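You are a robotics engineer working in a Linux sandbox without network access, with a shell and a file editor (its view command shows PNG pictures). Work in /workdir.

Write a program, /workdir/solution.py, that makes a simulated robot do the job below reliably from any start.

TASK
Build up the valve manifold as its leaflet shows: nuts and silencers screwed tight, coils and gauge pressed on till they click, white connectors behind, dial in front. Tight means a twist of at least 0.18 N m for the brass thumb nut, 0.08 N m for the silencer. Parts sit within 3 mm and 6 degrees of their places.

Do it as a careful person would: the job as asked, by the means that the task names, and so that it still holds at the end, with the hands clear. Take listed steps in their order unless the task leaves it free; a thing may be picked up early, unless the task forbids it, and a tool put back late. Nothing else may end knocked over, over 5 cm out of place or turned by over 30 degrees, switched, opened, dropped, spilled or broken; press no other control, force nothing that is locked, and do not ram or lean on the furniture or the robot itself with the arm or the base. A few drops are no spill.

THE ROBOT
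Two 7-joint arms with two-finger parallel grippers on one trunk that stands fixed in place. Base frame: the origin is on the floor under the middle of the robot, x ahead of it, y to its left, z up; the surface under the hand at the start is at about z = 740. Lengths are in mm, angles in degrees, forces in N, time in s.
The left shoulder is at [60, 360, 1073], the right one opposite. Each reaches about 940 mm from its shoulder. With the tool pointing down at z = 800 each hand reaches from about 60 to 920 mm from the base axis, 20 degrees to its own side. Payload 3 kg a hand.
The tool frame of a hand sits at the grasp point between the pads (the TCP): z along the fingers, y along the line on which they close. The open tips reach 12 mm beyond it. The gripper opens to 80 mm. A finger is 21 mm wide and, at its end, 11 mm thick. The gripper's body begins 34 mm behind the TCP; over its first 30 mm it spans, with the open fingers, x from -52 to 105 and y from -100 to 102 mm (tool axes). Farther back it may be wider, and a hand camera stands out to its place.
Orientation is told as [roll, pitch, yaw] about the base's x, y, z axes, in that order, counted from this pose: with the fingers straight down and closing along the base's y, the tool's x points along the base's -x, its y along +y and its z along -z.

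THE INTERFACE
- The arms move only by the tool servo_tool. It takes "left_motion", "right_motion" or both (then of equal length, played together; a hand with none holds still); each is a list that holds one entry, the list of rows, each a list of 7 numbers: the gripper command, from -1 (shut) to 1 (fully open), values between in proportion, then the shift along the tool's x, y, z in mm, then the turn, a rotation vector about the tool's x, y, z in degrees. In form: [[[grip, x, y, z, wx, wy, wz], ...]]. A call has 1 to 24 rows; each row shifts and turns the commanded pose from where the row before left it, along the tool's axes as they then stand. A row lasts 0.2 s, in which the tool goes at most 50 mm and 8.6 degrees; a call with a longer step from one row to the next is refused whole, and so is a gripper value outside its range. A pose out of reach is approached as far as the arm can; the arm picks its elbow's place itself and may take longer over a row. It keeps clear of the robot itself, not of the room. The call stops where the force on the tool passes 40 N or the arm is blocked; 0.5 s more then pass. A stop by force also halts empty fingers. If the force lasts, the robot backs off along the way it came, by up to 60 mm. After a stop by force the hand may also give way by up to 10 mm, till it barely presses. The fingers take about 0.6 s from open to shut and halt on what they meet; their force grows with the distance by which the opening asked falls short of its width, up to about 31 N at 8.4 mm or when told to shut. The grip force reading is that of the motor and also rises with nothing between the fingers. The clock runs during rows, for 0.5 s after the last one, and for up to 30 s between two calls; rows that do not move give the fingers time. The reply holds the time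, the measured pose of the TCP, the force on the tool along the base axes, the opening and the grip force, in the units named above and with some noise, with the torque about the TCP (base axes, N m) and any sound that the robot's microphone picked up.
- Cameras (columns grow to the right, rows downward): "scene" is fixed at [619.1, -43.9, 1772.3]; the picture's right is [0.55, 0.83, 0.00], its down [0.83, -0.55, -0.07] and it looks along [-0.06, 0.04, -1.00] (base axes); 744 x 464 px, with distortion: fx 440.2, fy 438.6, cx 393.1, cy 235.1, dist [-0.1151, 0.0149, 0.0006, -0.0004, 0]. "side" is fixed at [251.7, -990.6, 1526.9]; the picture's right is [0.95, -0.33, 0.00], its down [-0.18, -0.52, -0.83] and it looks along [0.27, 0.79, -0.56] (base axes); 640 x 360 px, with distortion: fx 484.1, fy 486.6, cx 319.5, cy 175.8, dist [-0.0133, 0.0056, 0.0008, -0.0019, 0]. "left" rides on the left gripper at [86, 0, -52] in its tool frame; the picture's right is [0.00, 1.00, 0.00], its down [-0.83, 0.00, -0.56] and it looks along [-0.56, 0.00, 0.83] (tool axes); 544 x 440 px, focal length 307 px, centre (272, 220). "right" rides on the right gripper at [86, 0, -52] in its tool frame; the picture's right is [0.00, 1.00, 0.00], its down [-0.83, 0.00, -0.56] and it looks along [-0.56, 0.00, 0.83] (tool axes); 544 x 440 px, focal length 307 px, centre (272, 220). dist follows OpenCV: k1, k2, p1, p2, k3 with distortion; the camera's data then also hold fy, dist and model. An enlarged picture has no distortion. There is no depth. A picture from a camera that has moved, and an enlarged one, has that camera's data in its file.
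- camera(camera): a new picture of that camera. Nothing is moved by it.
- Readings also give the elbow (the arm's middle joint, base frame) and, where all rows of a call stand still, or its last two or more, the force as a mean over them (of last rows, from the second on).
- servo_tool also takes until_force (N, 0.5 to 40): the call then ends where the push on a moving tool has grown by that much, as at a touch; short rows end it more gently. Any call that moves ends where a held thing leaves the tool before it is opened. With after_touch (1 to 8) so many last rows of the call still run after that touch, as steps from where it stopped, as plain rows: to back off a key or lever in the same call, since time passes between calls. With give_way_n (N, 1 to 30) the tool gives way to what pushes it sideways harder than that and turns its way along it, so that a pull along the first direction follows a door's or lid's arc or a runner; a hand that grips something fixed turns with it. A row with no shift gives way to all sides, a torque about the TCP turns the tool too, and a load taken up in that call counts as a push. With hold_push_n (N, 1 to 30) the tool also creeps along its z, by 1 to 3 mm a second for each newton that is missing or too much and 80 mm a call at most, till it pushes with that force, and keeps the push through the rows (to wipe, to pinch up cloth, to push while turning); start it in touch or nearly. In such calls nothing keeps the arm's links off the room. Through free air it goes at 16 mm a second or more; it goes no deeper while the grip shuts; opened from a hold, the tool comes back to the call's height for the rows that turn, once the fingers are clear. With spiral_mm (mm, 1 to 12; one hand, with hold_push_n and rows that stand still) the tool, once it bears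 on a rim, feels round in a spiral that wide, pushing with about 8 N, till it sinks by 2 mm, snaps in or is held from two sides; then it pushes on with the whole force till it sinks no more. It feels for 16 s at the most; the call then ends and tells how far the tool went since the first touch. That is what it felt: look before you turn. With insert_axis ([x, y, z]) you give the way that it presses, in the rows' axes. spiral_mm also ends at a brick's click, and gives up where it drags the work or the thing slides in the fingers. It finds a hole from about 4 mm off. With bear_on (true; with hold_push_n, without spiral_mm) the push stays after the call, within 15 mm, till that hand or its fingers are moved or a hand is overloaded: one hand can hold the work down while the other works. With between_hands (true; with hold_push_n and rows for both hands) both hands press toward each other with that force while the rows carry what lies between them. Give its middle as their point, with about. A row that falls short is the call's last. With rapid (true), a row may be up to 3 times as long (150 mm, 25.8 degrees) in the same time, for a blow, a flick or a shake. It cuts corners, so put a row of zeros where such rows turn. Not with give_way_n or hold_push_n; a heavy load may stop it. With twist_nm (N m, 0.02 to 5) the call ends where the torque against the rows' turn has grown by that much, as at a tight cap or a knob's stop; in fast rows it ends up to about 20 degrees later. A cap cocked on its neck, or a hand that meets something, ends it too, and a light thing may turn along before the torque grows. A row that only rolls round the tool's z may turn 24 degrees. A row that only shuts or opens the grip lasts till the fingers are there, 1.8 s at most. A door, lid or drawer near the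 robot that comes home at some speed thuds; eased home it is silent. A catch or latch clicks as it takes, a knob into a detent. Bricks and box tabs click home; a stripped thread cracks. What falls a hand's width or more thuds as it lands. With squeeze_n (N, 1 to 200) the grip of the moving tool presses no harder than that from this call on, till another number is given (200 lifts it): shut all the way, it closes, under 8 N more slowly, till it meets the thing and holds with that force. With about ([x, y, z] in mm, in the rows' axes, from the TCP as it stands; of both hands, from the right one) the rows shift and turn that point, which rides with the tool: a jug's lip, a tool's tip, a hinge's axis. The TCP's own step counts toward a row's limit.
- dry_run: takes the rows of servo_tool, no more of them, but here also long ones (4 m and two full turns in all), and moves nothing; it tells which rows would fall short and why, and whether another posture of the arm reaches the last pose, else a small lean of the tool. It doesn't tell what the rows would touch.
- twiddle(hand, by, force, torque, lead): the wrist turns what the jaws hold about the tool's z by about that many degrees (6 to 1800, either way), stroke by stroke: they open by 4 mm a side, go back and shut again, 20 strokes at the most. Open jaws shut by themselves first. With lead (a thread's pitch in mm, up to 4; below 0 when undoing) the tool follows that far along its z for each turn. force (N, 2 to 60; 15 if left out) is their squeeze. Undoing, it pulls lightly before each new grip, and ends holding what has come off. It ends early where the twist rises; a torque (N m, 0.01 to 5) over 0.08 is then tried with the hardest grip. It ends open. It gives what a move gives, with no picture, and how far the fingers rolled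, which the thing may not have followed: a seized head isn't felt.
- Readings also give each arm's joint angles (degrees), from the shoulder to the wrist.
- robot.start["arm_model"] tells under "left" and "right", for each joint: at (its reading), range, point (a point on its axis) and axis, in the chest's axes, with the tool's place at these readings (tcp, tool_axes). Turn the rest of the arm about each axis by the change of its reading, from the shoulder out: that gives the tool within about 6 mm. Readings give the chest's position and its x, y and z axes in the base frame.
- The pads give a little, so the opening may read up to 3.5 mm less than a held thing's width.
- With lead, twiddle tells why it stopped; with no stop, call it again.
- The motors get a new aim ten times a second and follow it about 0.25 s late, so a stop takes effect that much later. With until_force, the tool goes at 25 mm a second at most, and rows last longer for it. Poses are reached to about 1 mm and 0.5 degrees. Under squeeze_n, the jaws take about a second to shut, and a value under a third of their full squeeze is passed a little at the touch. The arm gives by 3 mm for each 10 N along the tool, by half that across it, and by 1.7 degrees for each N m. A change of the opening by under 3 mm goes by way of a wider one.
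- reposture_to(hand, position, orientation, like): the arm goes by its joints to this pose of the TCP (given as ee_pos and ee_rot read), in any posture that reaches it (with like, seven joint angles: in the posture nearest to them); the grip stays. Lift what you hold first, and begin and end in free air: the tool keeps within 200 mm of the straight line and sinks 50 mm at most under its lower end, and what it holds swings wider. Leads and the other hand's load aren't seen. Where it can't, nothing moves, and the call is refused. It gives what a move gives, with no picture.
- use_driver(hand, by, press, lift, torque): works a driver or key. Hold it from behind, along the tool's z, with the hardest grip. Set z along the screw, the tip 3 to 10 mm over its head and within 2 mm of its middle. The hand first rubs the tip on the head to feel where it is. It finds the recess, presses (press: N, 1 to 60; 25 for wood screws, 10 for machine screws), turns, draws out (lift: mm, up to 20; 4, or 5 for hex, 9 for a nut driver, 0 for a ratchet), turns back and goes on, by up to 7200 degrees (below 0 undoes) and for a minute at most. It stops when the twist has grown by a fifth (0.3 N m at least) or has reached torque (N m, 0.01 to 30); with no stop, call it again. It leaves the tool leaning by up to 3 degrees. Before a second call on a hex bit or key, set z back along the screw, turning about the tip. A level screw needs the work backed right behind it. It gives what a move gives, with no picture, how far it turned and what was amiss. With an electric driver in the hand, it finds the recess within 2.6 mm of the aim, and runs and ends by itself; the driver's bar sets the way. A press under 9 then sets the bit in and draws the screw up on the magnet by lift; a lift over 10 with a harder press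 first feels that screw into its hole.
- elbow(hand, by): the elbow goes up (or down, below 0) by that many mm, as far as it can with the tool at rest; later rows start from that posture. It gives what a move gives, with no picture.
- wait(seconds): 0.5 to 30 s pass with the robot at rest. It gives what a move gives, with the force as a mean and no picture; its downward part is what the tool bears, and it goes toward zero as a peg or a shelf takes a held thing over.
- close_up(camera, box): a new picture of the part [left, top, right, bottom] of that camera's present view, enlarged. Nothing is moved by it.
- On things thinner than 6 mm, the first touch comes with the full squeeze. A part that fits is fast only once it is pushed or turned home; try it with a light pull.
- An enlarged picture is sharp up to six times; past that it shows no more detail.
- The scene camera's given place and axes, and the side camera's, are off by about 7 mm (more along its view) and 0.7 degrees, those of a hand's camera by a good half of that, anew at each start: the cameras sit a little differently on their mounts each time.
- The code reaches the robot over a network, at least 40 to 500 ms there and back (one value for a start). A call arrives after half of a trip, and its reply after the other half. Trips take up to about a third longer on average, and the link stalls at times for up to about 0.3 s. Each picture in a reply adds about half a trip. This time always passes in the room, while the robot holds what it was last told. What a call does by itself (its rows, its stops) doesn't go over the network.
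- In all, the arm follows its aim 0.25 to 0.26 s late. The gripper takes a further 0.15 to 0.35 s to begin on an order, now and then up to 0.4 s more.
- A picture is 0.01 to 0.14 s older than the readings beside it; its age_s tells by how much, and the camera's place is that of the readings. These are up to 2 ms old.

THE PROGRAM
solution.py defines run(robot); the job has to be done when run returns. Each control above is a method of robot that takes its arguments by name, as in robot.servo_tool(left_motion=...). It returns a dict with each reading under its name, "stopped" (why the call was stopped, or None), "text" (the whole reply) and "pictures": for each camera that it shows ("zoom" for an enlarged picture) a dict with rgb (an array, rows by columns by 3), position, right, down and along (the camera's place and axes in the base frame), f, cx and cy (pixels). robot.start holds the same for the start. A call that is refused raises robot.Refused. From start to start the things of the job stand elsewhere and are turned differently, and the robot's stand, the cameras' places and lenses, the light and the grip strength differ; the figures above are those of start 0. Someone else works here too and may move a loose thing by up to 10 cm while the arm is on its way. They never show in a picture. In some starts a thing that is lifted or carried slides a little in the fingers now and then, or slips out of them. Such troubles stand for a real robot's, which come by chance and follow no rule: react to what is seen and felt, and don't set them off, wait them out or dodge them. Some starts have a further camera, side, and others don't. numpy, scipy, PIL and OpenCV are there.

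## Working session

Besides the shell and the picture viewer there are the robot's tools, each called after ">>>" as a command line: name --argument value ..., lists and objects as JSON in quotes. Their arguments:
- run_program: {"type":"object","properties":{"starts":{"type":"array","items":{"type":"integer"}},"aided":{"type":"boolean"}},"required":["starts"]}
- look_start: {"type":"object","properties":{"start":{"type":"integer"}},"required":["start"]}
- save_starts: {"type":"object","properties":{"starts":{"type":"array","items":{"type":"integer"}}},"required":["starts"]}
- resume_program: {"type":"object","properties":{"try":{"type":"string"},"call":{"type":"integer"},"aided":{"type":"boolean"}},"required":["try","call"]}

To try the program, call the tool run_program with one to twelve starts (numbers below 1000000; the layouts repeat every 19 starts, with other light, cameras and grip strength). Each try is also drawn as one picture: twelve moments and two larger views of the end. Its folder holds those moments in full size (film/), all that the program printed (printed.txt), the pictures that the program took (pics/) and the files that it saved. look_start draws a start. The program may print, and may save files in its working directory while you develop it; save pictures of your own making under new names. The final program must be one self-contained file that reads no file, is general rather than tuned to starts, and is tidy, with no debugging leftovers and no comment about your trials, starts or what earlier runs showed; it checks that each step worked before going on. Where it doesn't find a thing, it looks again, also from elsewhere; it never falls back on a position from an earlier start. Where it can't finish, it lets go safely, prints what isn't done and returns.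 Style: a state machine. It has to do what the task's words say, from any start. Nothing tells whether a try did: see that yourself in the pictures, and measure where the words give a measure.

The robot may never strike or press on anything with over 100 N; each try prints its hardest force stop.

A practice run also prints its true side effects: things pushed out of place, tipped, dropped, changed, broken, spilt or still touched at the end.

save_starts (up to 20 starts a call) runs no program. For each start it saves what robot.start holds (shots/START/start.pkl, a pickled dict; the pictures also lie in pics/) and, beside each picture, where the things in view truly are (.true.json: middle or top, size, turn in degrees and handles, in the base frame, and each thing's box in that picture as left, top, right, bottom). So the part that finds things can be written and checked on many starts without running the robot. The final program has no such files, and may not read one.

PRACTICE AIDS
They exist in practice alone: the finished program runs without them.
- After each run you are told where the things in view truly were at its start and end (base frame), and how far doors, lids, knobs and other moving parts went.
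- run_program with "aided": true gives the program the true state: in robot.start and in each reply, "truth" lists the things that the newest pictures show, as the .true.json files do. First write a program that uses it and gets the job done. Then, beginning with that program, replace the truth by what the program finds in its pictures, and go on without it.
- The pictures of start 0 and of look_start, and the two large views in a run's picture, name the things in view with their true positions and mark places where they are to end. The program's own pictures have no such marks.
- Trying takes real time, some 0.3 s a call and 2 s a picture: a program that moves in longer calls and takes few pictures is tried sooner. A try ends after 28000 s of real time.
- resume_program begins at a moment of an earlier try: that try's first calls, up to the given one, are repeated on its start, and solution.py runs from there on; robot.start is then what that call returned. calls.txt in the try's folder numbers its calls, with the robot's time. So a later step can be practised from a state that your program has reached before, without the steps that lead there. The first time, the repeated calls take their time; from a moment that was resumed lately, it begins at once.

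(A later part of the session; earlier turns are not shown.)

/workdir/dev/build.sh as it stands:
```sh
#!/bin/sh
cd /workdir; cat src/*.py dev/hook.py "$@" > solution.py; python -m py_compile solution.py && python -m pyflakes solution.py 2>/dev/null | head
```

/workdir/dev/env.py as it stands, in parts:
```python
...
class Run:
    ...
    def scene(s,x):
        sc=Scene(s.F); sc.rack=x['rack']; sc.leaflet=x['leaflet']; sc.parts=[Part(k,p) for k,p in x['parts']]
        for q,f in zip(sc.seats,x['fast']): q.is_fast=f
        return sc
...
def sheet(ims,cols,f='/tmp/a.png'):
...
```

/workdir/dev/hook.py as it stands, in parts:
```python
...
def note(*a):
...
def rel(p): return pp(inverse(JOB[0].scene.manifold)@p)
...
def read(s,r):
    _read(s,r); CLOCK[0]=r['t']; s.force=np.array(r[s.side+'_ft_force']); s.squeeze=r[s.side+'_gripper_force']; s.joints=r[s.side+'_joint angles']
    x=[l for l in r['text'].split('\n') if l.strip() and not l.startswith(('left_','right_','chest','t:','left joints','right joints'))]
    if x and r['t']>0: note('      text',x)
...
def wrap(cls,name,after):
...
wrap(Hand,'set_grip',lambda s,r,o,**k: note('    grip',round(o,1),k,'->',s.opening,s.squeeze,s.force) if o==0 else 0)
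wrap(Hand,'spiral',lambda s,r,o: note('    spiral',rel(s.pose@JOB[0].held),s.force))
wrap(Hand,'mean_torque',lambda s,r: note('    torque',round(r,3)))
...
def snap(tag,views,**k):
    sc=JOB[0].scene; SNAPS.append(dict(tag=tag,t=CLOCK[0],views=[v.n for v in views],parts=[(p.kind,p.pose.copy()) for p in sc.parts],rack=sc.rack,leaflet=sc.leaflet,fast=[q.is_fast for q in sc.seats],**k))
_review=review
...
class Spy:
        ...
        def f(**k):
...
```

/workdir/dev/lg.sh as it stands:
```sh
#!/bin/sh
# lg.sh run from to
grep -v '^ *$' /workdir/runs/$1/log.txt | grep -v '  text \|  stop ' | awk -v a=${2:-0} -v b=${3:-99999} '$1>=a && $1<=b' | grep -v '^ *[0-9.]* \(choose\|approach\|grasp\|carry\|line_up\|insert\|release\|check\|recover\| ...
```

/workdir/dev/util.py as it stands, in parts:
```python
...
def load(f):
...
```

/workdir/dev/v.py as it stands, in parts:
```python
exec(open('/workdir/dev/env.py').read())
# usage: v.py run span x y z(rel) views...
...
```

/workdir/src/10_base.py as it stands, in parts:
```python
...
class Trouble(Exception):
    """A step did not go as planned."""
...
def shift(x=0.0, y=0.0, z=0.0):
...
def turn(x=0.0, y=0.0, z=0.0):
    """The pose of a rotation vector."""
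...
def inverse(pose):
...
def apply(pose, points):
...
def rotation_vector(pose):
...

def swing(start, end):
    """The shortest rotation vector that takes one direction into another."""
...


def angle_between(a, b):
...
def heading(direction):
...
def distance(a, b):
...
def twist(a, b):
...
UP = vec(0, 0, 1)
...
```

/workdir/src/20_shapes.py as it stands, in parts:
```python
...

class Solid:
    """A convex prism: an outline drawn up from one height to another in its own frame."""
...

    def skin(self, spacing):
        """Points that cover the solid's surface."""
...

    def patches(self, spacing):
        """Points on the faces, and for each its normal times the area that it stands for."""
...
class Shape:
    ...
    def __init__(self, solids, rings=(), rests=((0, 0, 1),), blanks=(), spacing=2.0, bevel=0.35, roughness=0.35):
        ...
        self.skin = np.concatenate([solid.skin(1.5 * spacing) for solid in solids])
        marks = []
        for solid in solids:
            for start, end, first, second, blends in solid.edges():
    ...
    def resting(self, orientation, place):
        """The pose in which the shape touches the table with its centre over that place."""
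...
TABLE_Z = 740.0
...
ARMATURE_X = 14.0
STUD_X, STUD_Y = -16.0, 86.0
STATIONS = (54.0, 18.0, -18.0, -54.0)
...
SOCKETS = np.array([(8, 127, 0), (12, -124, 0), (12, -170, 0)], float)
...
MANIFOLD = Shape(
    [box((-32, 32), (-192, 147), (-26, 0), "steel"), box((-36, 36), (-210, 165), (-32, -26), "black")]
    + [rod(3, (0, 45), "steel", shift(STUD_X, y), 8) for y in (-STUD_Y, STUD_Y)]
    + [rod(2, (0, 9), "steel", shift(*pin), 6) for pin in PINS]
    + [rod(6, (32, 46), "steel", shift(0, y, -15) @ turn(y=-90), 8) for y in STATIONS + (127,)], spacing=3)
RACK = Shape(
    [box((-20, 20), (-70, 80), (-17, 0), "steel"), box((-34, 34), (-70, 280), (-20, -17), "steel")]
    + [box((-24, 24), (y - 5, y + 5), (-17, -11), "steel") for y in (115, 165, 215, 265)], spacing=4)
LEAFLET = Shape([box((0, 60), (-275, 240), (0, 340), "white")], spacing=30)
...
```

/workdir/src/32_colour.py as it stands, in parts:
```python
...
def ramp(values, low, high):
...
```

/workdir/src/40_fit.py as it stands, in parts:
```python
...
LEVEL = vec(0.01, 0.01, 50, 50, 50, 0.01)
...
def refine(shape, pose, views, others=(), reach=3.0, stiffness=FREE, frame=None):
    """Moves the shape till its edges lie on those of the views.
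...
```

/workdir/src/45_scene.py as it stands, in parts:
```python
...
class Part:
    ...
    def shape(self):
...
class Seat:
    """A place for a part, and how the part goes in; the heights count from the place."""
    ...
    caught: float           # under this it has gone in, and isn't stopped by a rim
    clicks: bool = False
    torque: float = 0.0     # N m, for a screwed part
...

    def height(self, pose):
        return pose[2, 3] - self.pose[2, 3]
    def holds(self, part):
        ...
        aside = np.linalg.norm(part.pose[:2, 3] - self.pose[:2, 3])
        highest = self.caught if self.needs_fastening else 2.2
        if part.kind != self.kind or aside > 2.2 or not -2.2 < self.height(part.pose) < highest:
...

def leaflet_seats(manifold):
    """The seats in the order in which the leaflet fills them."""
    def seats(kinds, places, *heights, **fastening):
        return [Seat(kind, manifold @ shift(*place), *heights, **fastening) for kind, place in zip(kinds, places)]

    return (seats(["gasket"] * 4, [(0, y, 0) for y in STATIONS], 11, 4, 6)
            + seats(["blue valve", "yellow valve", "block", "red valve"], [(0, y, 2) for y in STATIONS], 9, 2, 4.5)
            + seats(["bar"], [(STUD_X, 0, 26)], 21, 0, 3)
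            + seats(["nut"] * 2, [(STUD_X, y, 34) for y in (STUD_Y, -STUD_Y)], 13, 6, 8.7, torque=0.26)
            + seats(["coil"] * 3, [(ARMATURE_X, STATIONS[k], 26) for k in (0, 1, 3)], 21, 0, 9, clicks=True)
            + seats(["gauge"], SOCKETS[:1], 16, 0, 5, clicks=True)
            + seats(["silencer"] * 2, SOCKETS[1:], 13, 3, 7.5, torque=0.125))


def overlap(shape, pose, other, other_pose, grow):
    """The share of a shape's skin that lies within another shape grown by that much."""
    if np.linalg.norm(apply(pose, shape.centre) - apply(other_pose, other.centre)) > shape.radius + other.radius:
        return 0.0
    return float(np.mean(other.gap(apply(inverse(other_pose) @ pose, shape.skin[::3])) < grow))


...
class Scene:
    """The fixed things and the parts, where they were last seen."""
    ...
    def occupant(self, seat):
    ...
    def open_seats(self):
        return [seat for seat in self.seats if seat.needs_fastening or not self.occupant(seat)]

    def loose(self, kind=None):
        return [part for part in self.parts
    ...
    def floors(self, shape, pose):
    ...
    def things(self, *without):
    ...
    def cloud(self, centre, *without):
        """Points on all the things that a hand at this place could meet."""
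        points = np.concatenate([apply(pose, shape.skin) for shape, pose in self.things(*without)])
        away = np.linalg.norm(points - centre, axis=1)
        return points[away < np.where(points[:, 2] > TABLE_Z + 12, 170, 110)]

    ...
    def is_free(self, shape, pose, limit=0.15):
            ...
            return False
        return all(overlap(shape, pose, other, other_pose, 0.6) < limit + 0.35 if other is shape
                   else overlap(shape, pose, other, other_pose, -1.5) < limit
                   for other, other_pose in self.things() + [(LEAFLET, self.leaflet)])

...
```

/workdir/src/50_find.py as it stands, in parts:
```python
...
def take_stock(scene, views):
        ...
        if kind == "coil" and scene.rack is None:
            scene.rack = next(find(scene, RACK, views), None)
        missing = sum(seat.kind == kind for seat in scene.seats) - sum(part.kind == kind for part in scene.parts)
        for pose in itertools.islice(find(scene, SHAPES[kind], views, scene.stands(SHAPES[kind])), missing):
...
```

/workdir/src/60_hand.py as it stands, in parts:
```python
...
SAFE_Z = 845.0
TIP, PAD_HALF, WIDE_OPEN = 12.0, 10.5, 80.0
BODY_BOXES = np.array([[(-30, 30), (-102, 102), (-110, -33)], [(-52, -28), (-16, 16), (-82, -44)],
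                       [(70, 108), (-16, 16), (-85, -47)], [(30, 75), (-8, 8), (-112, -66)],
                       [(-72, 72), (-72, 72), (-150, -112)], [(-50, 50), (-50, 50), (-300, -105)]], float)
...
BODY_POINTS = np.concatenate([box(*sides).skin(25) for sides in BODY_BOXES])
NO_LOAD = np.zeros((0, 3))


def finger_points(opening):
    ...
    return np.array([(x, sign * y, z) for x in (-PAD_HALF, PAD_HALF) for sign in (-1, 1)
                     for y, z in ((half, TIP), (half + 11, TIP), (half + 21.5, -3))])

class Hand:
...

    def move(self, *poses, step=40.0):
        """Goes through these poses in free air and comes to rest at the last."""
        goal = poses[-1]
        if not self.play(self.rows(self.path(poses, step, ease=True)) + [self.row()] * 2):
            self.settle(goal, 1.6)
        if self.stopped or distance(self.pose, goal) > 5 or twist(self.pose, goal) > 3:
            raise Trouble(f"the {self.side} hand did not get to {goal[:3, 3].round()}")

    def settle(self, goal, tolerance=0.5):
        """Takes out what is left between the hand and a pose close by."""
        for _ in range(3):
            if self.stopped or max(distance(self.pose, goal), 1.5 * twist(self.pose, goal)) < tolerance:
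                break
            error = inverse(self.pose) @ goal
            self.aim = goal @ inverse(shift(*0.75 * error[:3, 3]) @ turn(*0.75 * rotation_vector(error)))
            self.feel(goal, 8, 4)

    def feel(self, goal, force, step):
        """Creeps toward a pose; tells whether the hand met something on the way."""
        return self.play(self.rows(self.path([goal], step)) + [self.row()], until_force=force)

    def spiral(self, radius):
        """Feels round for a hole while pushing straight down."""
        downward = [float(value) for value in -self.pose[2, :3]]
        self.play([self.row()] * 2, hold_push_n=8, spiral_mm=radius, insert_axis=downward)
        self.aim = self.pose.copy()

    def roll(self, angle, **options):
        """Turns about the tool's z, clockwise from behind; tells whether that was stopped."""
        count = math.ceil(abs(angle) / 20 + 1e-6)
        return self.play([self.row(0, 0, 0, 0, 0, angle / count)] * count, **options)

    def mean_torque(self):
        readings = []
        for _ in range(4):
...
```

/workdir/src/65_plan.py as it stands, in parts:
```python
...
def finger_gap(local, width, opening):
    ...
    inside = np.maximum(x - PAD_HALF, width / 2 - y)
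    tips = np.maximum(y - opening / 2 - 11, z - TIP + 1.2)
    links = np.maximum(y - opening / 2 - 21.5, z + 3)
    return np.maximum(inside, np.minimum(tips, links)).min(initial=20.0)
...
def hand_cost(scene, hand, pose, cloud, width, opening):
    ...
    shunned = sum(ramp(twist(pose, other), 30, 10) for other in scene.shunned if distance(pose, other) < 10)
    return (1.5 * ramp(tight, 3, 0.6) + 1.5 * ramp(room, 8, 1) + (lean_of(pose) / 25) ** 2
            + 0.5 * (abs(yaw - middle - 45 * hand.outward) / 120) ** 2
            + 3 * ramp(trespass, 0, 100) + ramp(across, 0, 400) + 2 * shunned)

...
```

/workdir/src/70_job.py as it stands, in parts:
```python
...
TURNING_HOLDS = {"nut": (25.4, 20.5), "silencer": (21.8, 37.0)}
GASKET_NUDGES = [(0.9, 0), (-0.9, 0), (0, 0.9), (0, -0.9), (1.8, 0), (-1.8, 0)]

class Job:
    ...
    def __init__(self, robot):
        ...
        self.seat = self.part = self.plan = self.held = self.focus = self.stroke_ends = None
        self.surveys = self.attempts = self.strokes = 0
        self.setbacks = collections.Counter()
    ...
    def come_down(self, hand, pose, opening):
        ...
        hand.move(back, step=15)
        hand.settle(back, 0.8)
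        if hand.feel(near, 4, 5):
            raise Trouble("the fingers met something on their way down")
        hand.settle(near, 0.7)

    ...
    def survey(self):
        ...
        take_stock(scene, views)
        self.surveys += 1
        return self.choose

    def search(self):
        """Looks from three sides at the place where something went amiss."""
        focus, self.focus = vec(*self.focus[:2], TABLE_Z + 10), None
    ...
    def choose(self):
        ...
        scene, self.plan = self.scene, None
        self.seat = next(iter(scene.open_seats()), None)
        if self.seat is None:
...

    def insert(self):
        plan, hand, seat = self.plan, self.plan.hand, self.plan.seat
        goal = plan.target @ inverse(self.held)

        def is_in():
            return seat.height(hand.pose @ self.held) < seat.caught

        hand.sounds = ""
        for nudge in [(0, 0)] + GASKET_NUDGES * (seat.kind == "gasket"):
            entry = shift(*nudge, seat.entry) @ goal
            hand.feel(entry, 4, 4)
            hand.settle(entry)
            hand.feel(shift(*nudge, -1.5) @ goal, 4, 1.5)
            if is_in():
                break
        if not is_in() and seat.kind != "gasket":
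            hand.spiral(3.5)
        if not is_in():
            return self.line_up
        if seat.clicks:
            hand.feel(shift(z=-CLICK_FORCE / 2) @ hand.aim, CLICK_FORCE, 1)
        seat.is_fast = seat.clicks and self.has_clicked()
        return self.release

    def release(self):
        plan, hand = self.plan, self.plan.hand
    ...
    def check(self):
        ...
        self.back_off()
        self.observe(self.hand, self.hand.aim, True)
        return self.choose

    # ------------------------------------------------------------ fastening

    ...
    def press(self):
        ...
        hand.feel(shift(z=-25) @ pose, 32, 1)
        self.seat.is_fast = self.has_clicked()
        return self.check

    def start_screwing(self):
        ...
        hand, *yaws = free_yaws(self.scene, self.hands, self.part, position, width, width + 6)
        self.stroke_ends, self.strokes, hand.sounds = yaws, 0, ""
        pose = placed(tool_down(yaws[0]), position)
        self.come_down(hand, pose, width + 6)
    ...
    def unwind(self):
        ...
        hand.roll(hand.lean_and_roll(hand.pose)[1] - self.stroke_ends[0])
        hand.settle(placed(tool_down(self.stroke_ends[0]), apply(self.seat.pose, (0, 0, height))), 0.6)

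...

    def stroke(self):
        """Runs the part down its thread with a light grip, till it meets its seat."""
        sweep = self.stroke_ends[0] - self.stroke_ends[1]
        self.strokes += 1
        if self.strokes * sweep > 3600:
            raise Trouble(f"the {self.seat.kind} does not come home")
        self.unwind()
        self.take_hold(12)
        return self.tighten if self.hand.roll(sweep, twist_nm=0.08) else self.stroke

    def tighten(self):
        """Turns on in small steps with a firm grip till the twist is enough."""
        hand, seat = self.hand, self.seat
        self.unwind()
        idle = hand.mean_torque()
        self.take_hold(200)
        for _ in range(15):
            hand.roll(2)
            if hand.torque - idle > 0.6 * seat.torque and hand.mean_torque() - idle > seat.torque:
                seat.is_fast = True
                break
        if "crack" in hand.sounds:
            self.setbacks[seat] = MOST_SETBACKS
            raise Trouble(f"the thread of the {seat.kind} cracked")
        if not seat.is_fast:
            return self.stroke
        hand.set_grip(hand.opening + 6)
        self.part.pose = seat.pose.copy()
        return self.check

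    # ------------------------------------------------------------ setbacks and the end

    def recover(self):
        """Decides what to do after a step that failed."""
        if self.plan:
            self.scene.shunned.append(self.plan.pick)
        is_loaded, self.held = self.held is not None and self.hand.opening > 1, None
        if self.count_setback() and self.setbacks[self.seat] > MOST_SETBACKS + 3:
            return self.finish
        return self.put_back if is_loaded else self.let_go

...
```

>>> run_program --starts '[1]' --aided true

```text
start 1: the program ran to its end; ended at 262 s after 119 calls; force stops 0; side effects: none; picture: runs/024_start1/film.png
truly, at the start (base frame, mm): valve gasket middle [536.0, 88.0, 741.0], turned -37.0 degrees; valve gasket middle [715.0, 249.0, 741.0], turned 101.0 degrees; valve gasket middle [687.0, 160.0, 741.0], turned 45.0 degrees; valve gasket middle [703.0, -68.0, 749.0], turned -128.0 degrees; blue valve middle [786.0, -262.0, 761.0], turned -99.0 degrees; yellow valve middle [775.0, -210.0, 761.0], turned -86.0 degrees; red valve middle [775.0, -165.0, 761.0], turned -92.0 degrees; blanking block middle [541.0, -85.0, 752.0], turned -147.0 degrees; clamp bar middle [699.0, 17.0, 744.0], turned -92.0 degrees; solenoid coil middle [703.0, -146.0, 752.0], turned -85.0 degrees; solenoid coil middle [674.0, -199.0, 752.0], turned -96.0 degrees; solenoid coil middle [656.0, -260.0, 752.0], turned -77.0 degrees; brass thumb nut middle [570.0, 200.0, 747.0], turned 63.0 degrees; silencer middle [780.0, -45.0, 773.0], turned 0.0 degrees; brass thumb nut middle [605.0, -264.0, 747.0], turned -15.0 degrees; silencer middle [776.0, -134.0, 758.0], turned 67.0 degrees
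truly, at the end (base frame, mm): valve gasket middle [536.0, 88.0, 741.0], turned -37.0 degrees; valve gasket middle [715.0, 249.0, 741.0], turned 101.0 degrees; valve gasket middle [687.0, 160.0, 741.0], turned 45.0 degrees; valve gasket middle [703.0, -68.0, 749.0], turned -128.0 degrees; blue valve middle [786.0, -262.0, 761.0], turned -99.0 degrees; yellow valve middle [775.0, -210.0, 761.0], turned -86.0 degrees; red valve middle [775.0, -165.0, 761.0], turned -92.0 degrees; blanking block middle [541.0, -85.0, 752.0], turned -147.0 degrees; clamp bar middle [699.0, 17.0, 744.0], turned -92.0 degrees; solenoid coil middle [703.0, -146.0, 752.0], turned -85.0 degrees; solenoid coil middle [674.0, -199.0, 752.0], turned -96.0 degrees; solenoid coil middle [656.0, -260.0, 752.0], turned -77.0 degrees; brass thumb nut middle [570.0, 200.0, 747.0], turned 63.0 degrees; silencer middle [780.0, -45.0, 773.0], turned 0.0 degrees; brass thumb nut middle [605.0, -264.0, 747.0], turned -15.0 degrees; silencer middle [776.0, -134.0, 758.0], turned 67.0 degrees
```

```bash
cd /workdir; W=700 dev/lg.sh 024_start1 | grep -v ' feel 4' | sed 's/\[[-0. ]*\] |/|/g'
```

```text
 7.5 axis [ 0.3 0. -5.8][ 0.1 -0.1 -0.2]
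 9.4 [-0.2 0.2 -0.8][ 0.1 -0.1 0.3]
 22.8 2rows [0.02, -0.01, -0.01, 0.02, -0.01, -0.02, -0.01, -0.05, -0.02, -0.02, 0.0, 0.0] 0.018008485654145256
 50.7 8rows [0.01, 0.01, -0.01, -0.01, 0.0, 0.0, -0.01, 0.01, 0.02, 0.01, -0.04, -0.01] 0.015184055965240499
 77.3 wait [-0.01, 0.01, 0.01, 0.02, 0.01, -0.01, 0.02, -0.01, 0.02, 0.02, 0.01, -0.02] 0.013819269959814168
 106.3 C right feel [-0.7 0.2 -0.4][-0. 0.1 0.4] | d [ 0.3 0.6 -0.1][ 0. 0.1 -0.1] | d [-0.7 -0.2 -0.1][ 0. 0.1 -0.1] | 8 [-0.5 -0.3 -0.6][ 0. 0.1 -0.1] | 4 [ 0. -0.7 0.4][ 0. 0.1 -0.1] | feel [-0.3 -0.8 0.6][ 0. 0.1 -0.1] | d [ 0.4 -0. -1. ][-0.1 -0.3 -0.1] | d [-0.7 0.6 0.6][ 0. 0.2 -0.1] | 8 [-0.4 0.5 0.1][-0.1 0.2 -0.1] | 4 [-0.5 0.3 0.7][-0.1 0.2 -0.1]
 136.5 C right feel [-0.6 0.4 1.1][ 0.1 -0.1 0.3] | d [ 0.8 -0.2 -0.2][ 0.2 0.4 -0.2] | d [ 0.2 0.4 -0.2][-0.4 -0.1 -0.2] | 8 [-0.3 -0.5 -0.4][-0.4 -0.1 -0.2] | 4 [ 0.1 0.6 -0.3][-0.4 -0.1 -0.2] | feel [-0.6 0.5 -0.3][-0.4 -0.1 -0.2] | d [ 0.6 -0.2 -0.1][ 0.1 -0.1 0.3] | d [-0.1 0.3 0.8][ 0.1 -0.1 -0.2] | 8 [-0.1 -0.1 -0.3][ 0.1 -0.1 -0.2] | 4 [-0.4 -0.1 0.2][ 0.1 -0.1 -0.2]
 166.7 C right feel [-0.3 -0.2 0.1][-0. 0.1 -0. ] | d [ 0.2 0.8 -0.4][-0. 0.1 -0. ] | d [ 0.3 -0.4 0.3][-0. 0.1 -0. ] | 8 [ 0.3 -0.2 0.3][-0. 0.1 -0. ] | 4 [ 0.5 -0.1 0.3][-0. 0.1 -0. ] | feel [ 0.2 -0.6 0. ][-0. 0.1 -0. ] | d [-0.3 0.5 0.2][-0. -0.4 0. ] | d [-0.1 0.1 -0.2][-0. 0.1 -0. ] | 8 [ 0.1 0.1 -0.6][-0. 0.1 -0. ] | 4 [-0.2 0. -0.1][-0. 0.1 -0. ]
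 200.4 C left feel [ 1. -0.4 -0.4]| d [-0.2 0.1 0. ]| d [-0.8 0.4 0. ]| 8 [-0.6 -0.2 0.4]| 4 [-0.8 -0.1 0.7]| feel [-0.3 -0.2 0.2]| d [0.2 0. 0.2]| d [ 0.7 0.5 -0.4]| 8 [-0.2 -0.5 0. ]| 4 [-0.1 -0.4 -0.4][0. 0. 0.]
 231.0 C left feel [-0.4 0.5 -0.1][-0.2 0. 0. ] | d [ 0.3 0. -0.5][ 0.3 -0.1 -0. ] | d [ 0.3 -0.1 0.5][-0.2 0. 0. ] | 8 [0.3 0.2 0.4][-0.2 0. 0. ] | 4 [0.2 0.1 0.3][-0.2 0. 0. ] | feel [ 0. -0.6 0.2][-0.2 0. 0. ] | d [0.1 0.1 0.1][-0.2 0. 0. ] | d [-0.3 0.3 -0.4][ 0.3 -0.1 -0. ] | 8 [-0.5 0.1 0. ][ 0.3 -0.1 -0. ] | 4 [-0.2 0.1 0.6][ 0.3 -0.1 -0. ]
 262.3 C left feel [-0.4 -0.1 0.2][ 0.2 0.3 -0. ] | d [-0.1 0.2 0.2][ 0.2 -0.2 0. ] | d [0.2 0.8 0.2][-0.3 -0. 0. ] | 8 [-0.4 -0.1 0.4][-0.3 -0.1 0. ] | 4 [-0.4 -0.2 0.5][-0.3 -0. 0. ] | feel [-0.3 -0.5 0.2][-0.3 -0.1 0. ] | d [ 0.3 0.6 -0.5][ 0.2 -0.2 0. ] | d [ 0.3 -0.4 0.5][0.3 0.4 0. ] | 8 [ 0.3 -0.3 0.2][0.3 0.4 0. ] | 4 [ 0.4 -0.2 0.5][0.3 0.4 0. ]
```

```bash
cd /workdir; grep -h 'text' runs/021_start19/log.txt runs/021_start6/log.txt runs/021_start3/log.txt | sed 's/^.*text //; s/[0-9.]\+/N/g; s/left\|right/S/g' | sort | uniq -c | sort -rn | cut -c1-420 | head -20
```

```text
    428 ['stops so far: N, the hardest at N N']
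     66 ["stopped in row N (S hand): the force on the tool changed by as much as was asked; the commanded pose now lies on the row's line, as far along as the tool got"]
     20 ['stops so far: N, the hardest at N N', "stopped in row N (S hand): the force on the tool changed by as much as was asked; the commanded pose now lies on the row's line, as far along as the tool got"]
      2 ['the S tool went since the first touch: [N, -N, -N]']
      2 ['the S tool went since the first touch: [-N, -N, -N]', 'stopped in row N (S hand): it sank and bears again, or is held from two sides; the commanded pose is now the measured one']
      1 ['the S tool went since the first touch: [N, N, -N]']
      1 ['the S tool went since the first touch: [N, N, -N]', 'stopped in row N (S hand): it sank and bears again, or is held from two sides; the commanded pose is now the measured one']
      1 ['the S tool went since the first touch: [-N, N, N]', 'stopped in row N (S hand): it sank and bears again, or is held from two sides; the commanded pose is now the measured one']
      1 ['stops so far: N, the hardest at N N', 'stopped in row N (S hand): the torque grew by the amount asked; the commanded pose is now the measured one']
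      1 ['stops so far: N, the hardest at N N', 'stopped in row N (S hand): the force on the tool passed its limit at N N (the readings are from after the stop); the commanded pose is now the measured one']
```

```bash
cd /workdir; cp -r src /tmp/src_021; cat > dev/ed.py <<'E'
def sub(f,a,b,n=1):
    p='/workdir/src/'+f if not f.startswith('dev/') else '/workdir/'+f; s=open(p).read()
    assert s.count(a)>=1,('missing',f,a[:60]); assert n==0 or s.count(a)==n,('count',f,s.count(a),a[:60])
    open(p,'w').write(s.replace(a,b))
def between(f,a,b,new):
    p='/workdir/src/'+f; s=open(p).read(); i=s.index(a); j=s.index(b,i) if b else len(s)
    open(p,'w').write(s[:i]+new+s[j:])
E
python - <<'E'
exec(open('/workdir/dev/ed.py').read())
sub('10_base.py','''def swing(start, end):''','''def blend(start, end, share):
    """The pose that share of the way from one pose to another."""
    change = inverse(start) @ end
    return start @ shift(*share * change[:3, 3]) @ turn(*share * rotation_vector(change))


def swing(start, end):''')
between('20_shapes.py','    def skin(self, spacing):','    def patches','''    def rims(self, spacing):
        """Points along the lower and the upper outline."""
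        return [np.concatenate([spread(a, b, spacing) for a, b in zip(ring, np.roll(ring, -1, axis=0))])
                for ring in (self.bottom, self.top)]

    def skin(self, spacing):
        """Points that cover the solid's surface."""
        rims = self.rims(spacing)
        points = np.concatenate([spread(*rims, spacing)] + [spread(rim, rim * 0 + rim.mean(0), spacing) for rim in rims])
        cells = np.round(points / (0.75 * spacing)).astype(int)
        return np.concatenate([points[np.unique(cells, axis=0, return_index=True)[1]], self.corners])

''')
sub('20_shapes.py','''class Solid:''','''def spread(start, end, spacing):
    """Points on the lines from start to end."""
    count = math.ceil(np.linalg.norm(end - start, axis=-1).max() / spacing) + 1
    return np.linspace(start, end, count).reshape(-1, 3)


class Solid:''')
sub('20_shapes.py','''        marks = []
''','''        self.hull = np.concatenate([points for solid in solids
                                    for points in [solid.skin(2.5 * spacing)] + solid.rims(4 if solid.is_round else 1.2)])
        marks = []
''')
# hand
sub('60_hand.py','TIP, PAD_HALF, WIDE_OPEN = 12.0, 10.5, 80.0','''TIP, PAD_HALF, WIDE_OPEN = 12.0, 10.5, 80.0
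# A finger is thin from its tip to the knuckle, and thick behind that.
THIN, THICK, KNUCKLE = 11.8, 22.4, -5.0''')
sub('60_hand.py','((half, TIP), (half + 11, TIP), (half + 21.5, -3))','((half, TIP), (half + THIN, TIP), (half + THICK, KNUCKLE))')
between('60_hand.py','    def move(self','    def roll(self','''    def move(self, *poses, step=40.0):
        """Goes through these poses in free air and comes to rest at the last."""
        goal = poses[-1]
        if not self.play(self.rows(self.path(poses, step, ease=True)) + [self.row()] * 2):
            self.aim = blend(self.aim, self.pose, DRIFT_GAIN)
            self.settle(goal, 1.8)
        if self.stopped or distance(self.pose, goal) > 5 or twist(self.pose, goal) > 3:
            raise Trouble(f"the {self.side} hand did not get to {goal[:3, 3].round()}")

    def settle(self, goal, tolerance=1.1):
        """Takes out what is left between the hand and a pose close by."""
        for _ in range(3):
            if self.stopped or max(distance(self.pose, goal), 2 * twist(self.pose, goal)) < tolerance:
                break
            self.aim = blend(self.aim, self.pose, 0.5)
            self.feel(goal, 8, 4)

    def feel(self, goal, force, step):
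        """Creeps toward a pose; tells whether the hand met something on the way."""
        start, line = self.aim, (goal - self.aim)[:3, 3]
        if not self.play(self.rows(self.path([goal], step)) + [self.row()], until_force=force):
            self.aim = blend(self.aim, self.pose, DRIFT_GAIN)
        elif "row's line" in self.stopped:
            self.aim = blend(start, goal, np.clip((self.pose - start)[:3, 3] @ line / (line @ line + 1e-6), 0, 1))
        return bool(self.stopped)

    def rub(self, offsets, push):
        """Goes through level offsets from the present aim while pushing straight down."""
        path = [shift(*offset[:2]) @ self.aim for offset in offsets]
        downward = [float(value) for value in -self.aim[2, :3]]
        if not self.play(self.rows(path), hold_push_n=push, insert_axis=downward):
            self.aim[2, 3] = self.pose[2, 3]

''')
sub('60_hand.py','NO_LOAD = np.zeros((0, 3))','''NO_LOAD = np.zeros((0, 3))
# The share of a hand's miss that is taken for drift of its aim; the rest is the joints' coarseness.
DRIFT_GAIN = 0.3''')
# plan
sub('65_plan.py','''    tips = np.maximum(y - opening / 2 - 11, z - TIP + 1.2)
    links = np.maximum(y - opening / 2 - 21.5, z + 3)''','''    tips = np.maximum(y - opening / 2 - THIN, 2 * (z - TIP + 1.3))
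    links = np.maximum(y - opening / 2 - THICK, z - KNUCKLE)''')
sub('65_plan.py','1.5 * ramp(tight, 3, 0.6) +','4 * ramp(tight, 3, 0.6) ** 2 +')
sub('65_plan.py','+ 2 * shunned)','+ 5 * shunned)')
# scene
between('45_scene.py','    clicks: bool = False','    def height','''    passes: tuple = ()      # the steps that fasten the part once it is in
    torque: float = 0.0     # N m, for a screwed part
    cost: float = 0.0
    is_spare: bool = False
    passes_done: int = 0

    @property
    def passes_left(self):
        return self.passes[self.passes_done:]

''')
sub('45_scene.py','self.needs_fastening','self.passes_left',0)
sub('45_scene.py','seat.needs_fastening','seat.passes_left',0)
between('45_scene.py','def leaflet_seats','def overlap','''def leaflet_seats(manifold):
    """The seats in the order in which the leaflet fills them.

    A nut screwed down alone would tip the bar up over the nearest valve, so the nuts take turns:
    one is run near to the bar, the other levels it, and then each is tightened.
    """
    def seats(kinds, places, *details):
        return [Seat(kind, manifold @ shift(*place), *details) for kind, place in zip(kinds, places)]

    return (seats(["gasket"] * 4, [(0, y, 0) for y in STATIONS], 11, 4, 6)
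            + seats(["blue valve", "yellow valve", "block", "red valve"], [(0, y, 2) for y in STATIONS], 9, 2, 4.5)
            + seats(["bar"], [(STUD_X, 0, 26)], 22, 0, 3)
            + seats(["nut"], [(STUD_X, STUD_Y, 34)], 14, 6, 8.7, ("level", "tighten"), 0.26)
            + seats(["nut"], [(STUD_X, -STUD_Y, 34)], 14, 6, 8.7, ("near", "tighten", "tighten"), 0.26)
            + seats(["coil"] * 3, [(ARMATURE_X, STATIONS[k], 26) for k in (0, 1, 3)], 21, 0, 9, ("press",))
            + seats(["gauge"], SOCKETS[:1], 16, 0, 5, ("press",))
            + seats(["silencer"] * 2, SOCKETS[1:], 12, 3, 6.5, ("tighten",), 0.125))


''')
sub('45_scene.py','''    def loose(self''','''    def next_seat(self):
        seats = self.open_seats()
        if seats and seats[0].kind == "nut":
            nuts = [seat for seat in seats if seat.kind == "nut"]
            return max(nuts, key=lambda seat: len(seat.passes_left) if self.occupant(seat) else math.inf)
        return next(iter(seats), None)

    def loose(self''')
sub('45_scene.py','points = np.concatenate([apply(pose, shape.skin) for shape, pose in self.things(*without)])','points = np.concatenate([apply(pose, shape.hull) for shape, pose in self.things(*without)])')
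sub('45_scene.py','return points[away < np.where(points[:, 2] > TABLE_Z + 12, 170, 110)]','return points[(away < np.where(points[:, 2] > TABLE_Z + 12, 170, 100)) & (points[:, 2] > TABLE_Z + 1)]')
sub('45_scene.py','''        return all(overlap(shape, pose, other, other_pose, 0.6) < limit + 0.35 if other is shape
                   else overlap(shape, pose, other, other_pose, -1.5) < limit
                   for other, other_pose in self.things() + [(LEAFLET, self.leaflet)])''','''        stands = (MANIFOLD, RACK) if self.floors(shape, pose) else ()
        return all(overlap(shape, pose, other, other_pose, 0.6) < limit + 0.35 if other is shape
                   else overlap(shape, pose, other, other_pose, -1.5) < limit
                   for other, other_pose in self.things() + [(LEAFLET, self.leaflet)] if other not in stands)''')
sub('50_find.py','''            scene.rack = next(find(scene, RACK, views), None)
''','''            for pose in itertools.islice(find(scene, RACK, views), 1):
                level = RACK.resting(turn(z=heading(pose[:3, 0])), apply(pose, RACK.centre))
                scene.rack = refine(RACK, level, views, scene.things(), 3.0, LEVEL)
''')
# job
sub('70_job.py','''GASKET_NUDGES = [(0.9, 0), (-0.9, 0), (0, 0.9), (0, -0.9), (1.8, 0), (-1.8, 0)]''','''THREAD_PITCH, NEAR_GAP, LEVEL_SLACK = 1.0, 1.0, 100.0''')
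sub('70_job.py','self.surveys = self.attempts = self.strokes = 0','self.surveys = self.attempts = self.turning_left = 0')
sub('70_job.py','''        hand.settle(back, 0.8)
''','''        hand.settle(back)
''')
sub('70_job.py','hand.settle(near, 0.7)','hand.settle(near)')
sub('70_job.py','''        self.surveys += 1
        return self.choose''','''        self.surveys += 1
        if self.surveys > 1 or scene.rack is None:
            return self.choose
        self.focus = apply(scene.rack, (-20, -50, 0))
        return self.search''')
sub('70_job.py','"""Looks from three sides at the place where something went amiss."""','"""Looks from three sides at a crowded place, or one where something went amiss."""')
sub('70_job.py','self.seat = next(iter(scene.open_seats()), None)','self.seat = scene.next_seat()')
between('70_job.py','    def insert(self):','    def release','''    def insert(self):
        """Lowers the part by feel; where it rests on a rim, rubs it round in growing circles."""
        plan, hand, seat = self.plan, self.plan.hand, self.plan.seat
        goal = plan.target @ inverse(self.held)
        entry = shift(z=seat.entry) @ goal
        hand.sounds, seat.passes_done = "", 0
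        hand.feel(entry, 4, 4)
        hand.settle(entry)
        for radius in (0, 1.0, 1.6, 2.3, 3.0):
            if radius:
                hand.rub([apply(turn(z=angle), (radius, 0, 0)) for angle in range(0, 361, 30)] + [(0, 0)] * 2, 3)
            hand.feel(shift(z=-1.5) @ goal, 4, 1.5)
            if seat.height(hand.pose @ self.held) < seat.caught:
                break
        else:
            return self.line_up
        if "press" in seat.passes:
            hand.feel(shift(z=-CLICK_FORCE / 2) @ hand.aim, CLICK_FORCE, 1)
            seat.passes_done = int(self.has_clicked())
        return self.release

''')
sub('70_job.py','''        self.observe(self.hand, self.hand.aim, True)
''','''        self.observe(self.hand, self.hand.aim, True)
        if self.seat.passes_done and self.seat.height(self.part.pose) > 2.2:
            self.seat.passes_done -= 1
''')
sub('70_job.py','''        self.seat.is_fast = self.has_clicked()
''','''        self.seat.passes_done = int(self.has_clicked())
''')
sub('70_job.py','''        self.stroke_ends, self.strokes, hand.sounds = yaws, 0, ""
''','''        last_height = NEAR_GAP if self.seat.passes_left[0] == "near" else -2.0
        self.turning_left = 360 * (self.seat.height(self.part.pose) - last_height) / THREAD_PITCH
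        self.stroke_ends, hand.sounds = yaws, ""
''')
sub('70_job.py','apply(self.seat.pose, (0, 0, height))), 0.6)','apply(self.seat.pose, (0, 0, height))))')
between('70_job.py','    def stroke(self):','    # ------------------------------------------------------------ setbacks','''    def stroke(self):
        """Runs the part down its thread with a light grip, till it meets what it clamps."""
        task = self.seat.passes_left[0]
        if self.turning_left <= 0:
            if task == "near":
                return self.end_pass
            raise Trouble(f"the {self.seat.kind} does not come home")
        sweep = min(self.stroke_ends[0] - self.stroke_ends[1], self.turning_left)
        self.turning_left -= sweep
        self.unwind()
        self.take_hold(12)
        if not self.hand.roll(sweep, twist_nm=0.08):
            return self.stroke
        return self.tighten if task == "tighten" else self.slacken

    def slacken(self):
        """Turns a nut back a little, so that the other one can pull the bar level."""
        self.unwind()
        angle = min(LEVEL_SLACK, self.stroke_ends[0] - self.stroke_ends[1])
        self.hand.roll(angle)
        self.take_hold(200)
        self.hand.roll(-angle)
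        return self.end_pass

    def tighten(self):
        """Turns on in small steps with a firm grip till the twist is enough."""
        hand, seat = self.hand, self.seat
        self.unwind()
        idle = hand.mean_torque()
        self.take_hold(200)
        for _ in range(15):
            hand.roll(2)
            if "crack" in hand.sounds:
                self.setbacks[seat] = MOST_SETBACKS
                raise Trouble(f"the thread of the {seat.kind} cracked")
            if hand.torque - idle > 0.6 * seat.torque and hand.mean_torque() - idle > seat.torque:
                return self.end_pass
        return self.stroke

    def end_pass(self):
        self.hand.set_grip(self.hand.opening + 6)
        self.part.pose = self.seat.pose.copy()
        self.seat.passes_done += 1
        return self.check

''')
sub('dev/hook.py',"wrap(Hand,'spiral',lambda s,r,o: note('    spiral',rel(s.pose@JOB[0].held),s.force))","wrap(Hand,'rub',lambda s,r,o,p: note('    rub',np.round(o[0][:2],1),rel(s.pose if JOB[0].held is None else s.pose@JOB[0].held),s.force))")
sub('dev/hook.py',"fast=[q.is_fast for q in sc.seats]","done=[q.passes_done for q in sc.seats]")
sub('dev/env.py',"for q,f in zip(sc.seats,x['fast']): q.is_fast=f","for q,f in zip(sc.seats,x.get('done',[])): q.passes_done=f")
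sub('dev/hook.py',"'terminal'" if 0 else "not l.startswith(('left_',","not l.startswith(('stops so far','stopped in row','left_',")
E
cat > dev/top.py <<'E'
def topview(sc,size=1.0,label='',extra=()):
    W,H=int(680*size),int(400*size); im=np.full((H,W,3),225,np.uint8)
    def px(P): q=apply(inverse(sc.manifold),P); return np.stack([(320-q[...,1])*size,(275-q[...,0])*size],-1)
    C=dict(steel=(140,140,150),black=(30,30,30),white=(255,255,255),orange=(235,100,30),red=(200,20,20),blue=(30,80,200),yellow=(230,200,20),green=(30,140,50),brass=(180,140,30))
    items=[(apply(p,s.corners)[:,2].max(),s,p) for sh,p in sc.things() for s in sh.solids]
    for z,s,p in sorted(items,key=lambda t:t[0]):
        h=cv2.convexHull((px(apply(p,s.corners))*16).astype(np.int32)); cv2.fillConvexPoly(im,h,C[s.colour],cv2.LINE_AA,4); cv2.polylines(im,[h],True,(0,0,0),1,cv2.LINE_AA,4)
    a,b=px(apply(sc.leaflet,[(0,-275,0),(0,240,0)])).astype(int); cv2.line(im,tuple(a),tuple(b),(0,0,255),2)
    for P in extra: cv2.polylines(im,[cv2.convexHull(px(P).astype(np.int32))],True,(255,0,255),1)
    for p in sc.parts:
        t=min(angle_between(r@p.pose[:3,:3].T,UP) for r in p.shape.rests[:1]); z=apply(p.pose,p.shape.corners)[:,2].min()-TABLE_Z
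        if p.kind in('gasket','bar'): t=min(t,180-t)
        if t>4 or 1.5<z<9: cv2.putText(im,f'{t:.0f}/{z:.0f}',tuple(px(p.centre).astype(int)),0,.4,(0,0,200),1)
    cv2.putText(im,label,(3,15),0,.55,(0,0,0),1); return im
E
cat > /tmp/t.py <<'E'
exec(open('/workdir/dev/env.py').read()); exec(open('/workdir/dev/top.py').read())
ims=[]
for st in (1,5,7,11,14):
    d=pickle.load(open(f'/workdir/runs/008_start{st}/data.pkl','rb')); sc=Scene(d['frame'])
    sc.leaflet,sc.rack,P=pickle.load(open(f'/tmp/scene{st}.pkl','rb')); sc.parts=[Part(*p) for p in P]; ims.append(topview(sc,.8,str(st)))
for st in (2,9,16,6):
    R=Run(f'021_start{st}'); ims.append(topview(R.scene([s for s in R.snaps if s['tag']=='stock'][0]),.8,str(st)))
sheet(ims,3)
E
python /tmp/t.py
```

```text
(no output)
```

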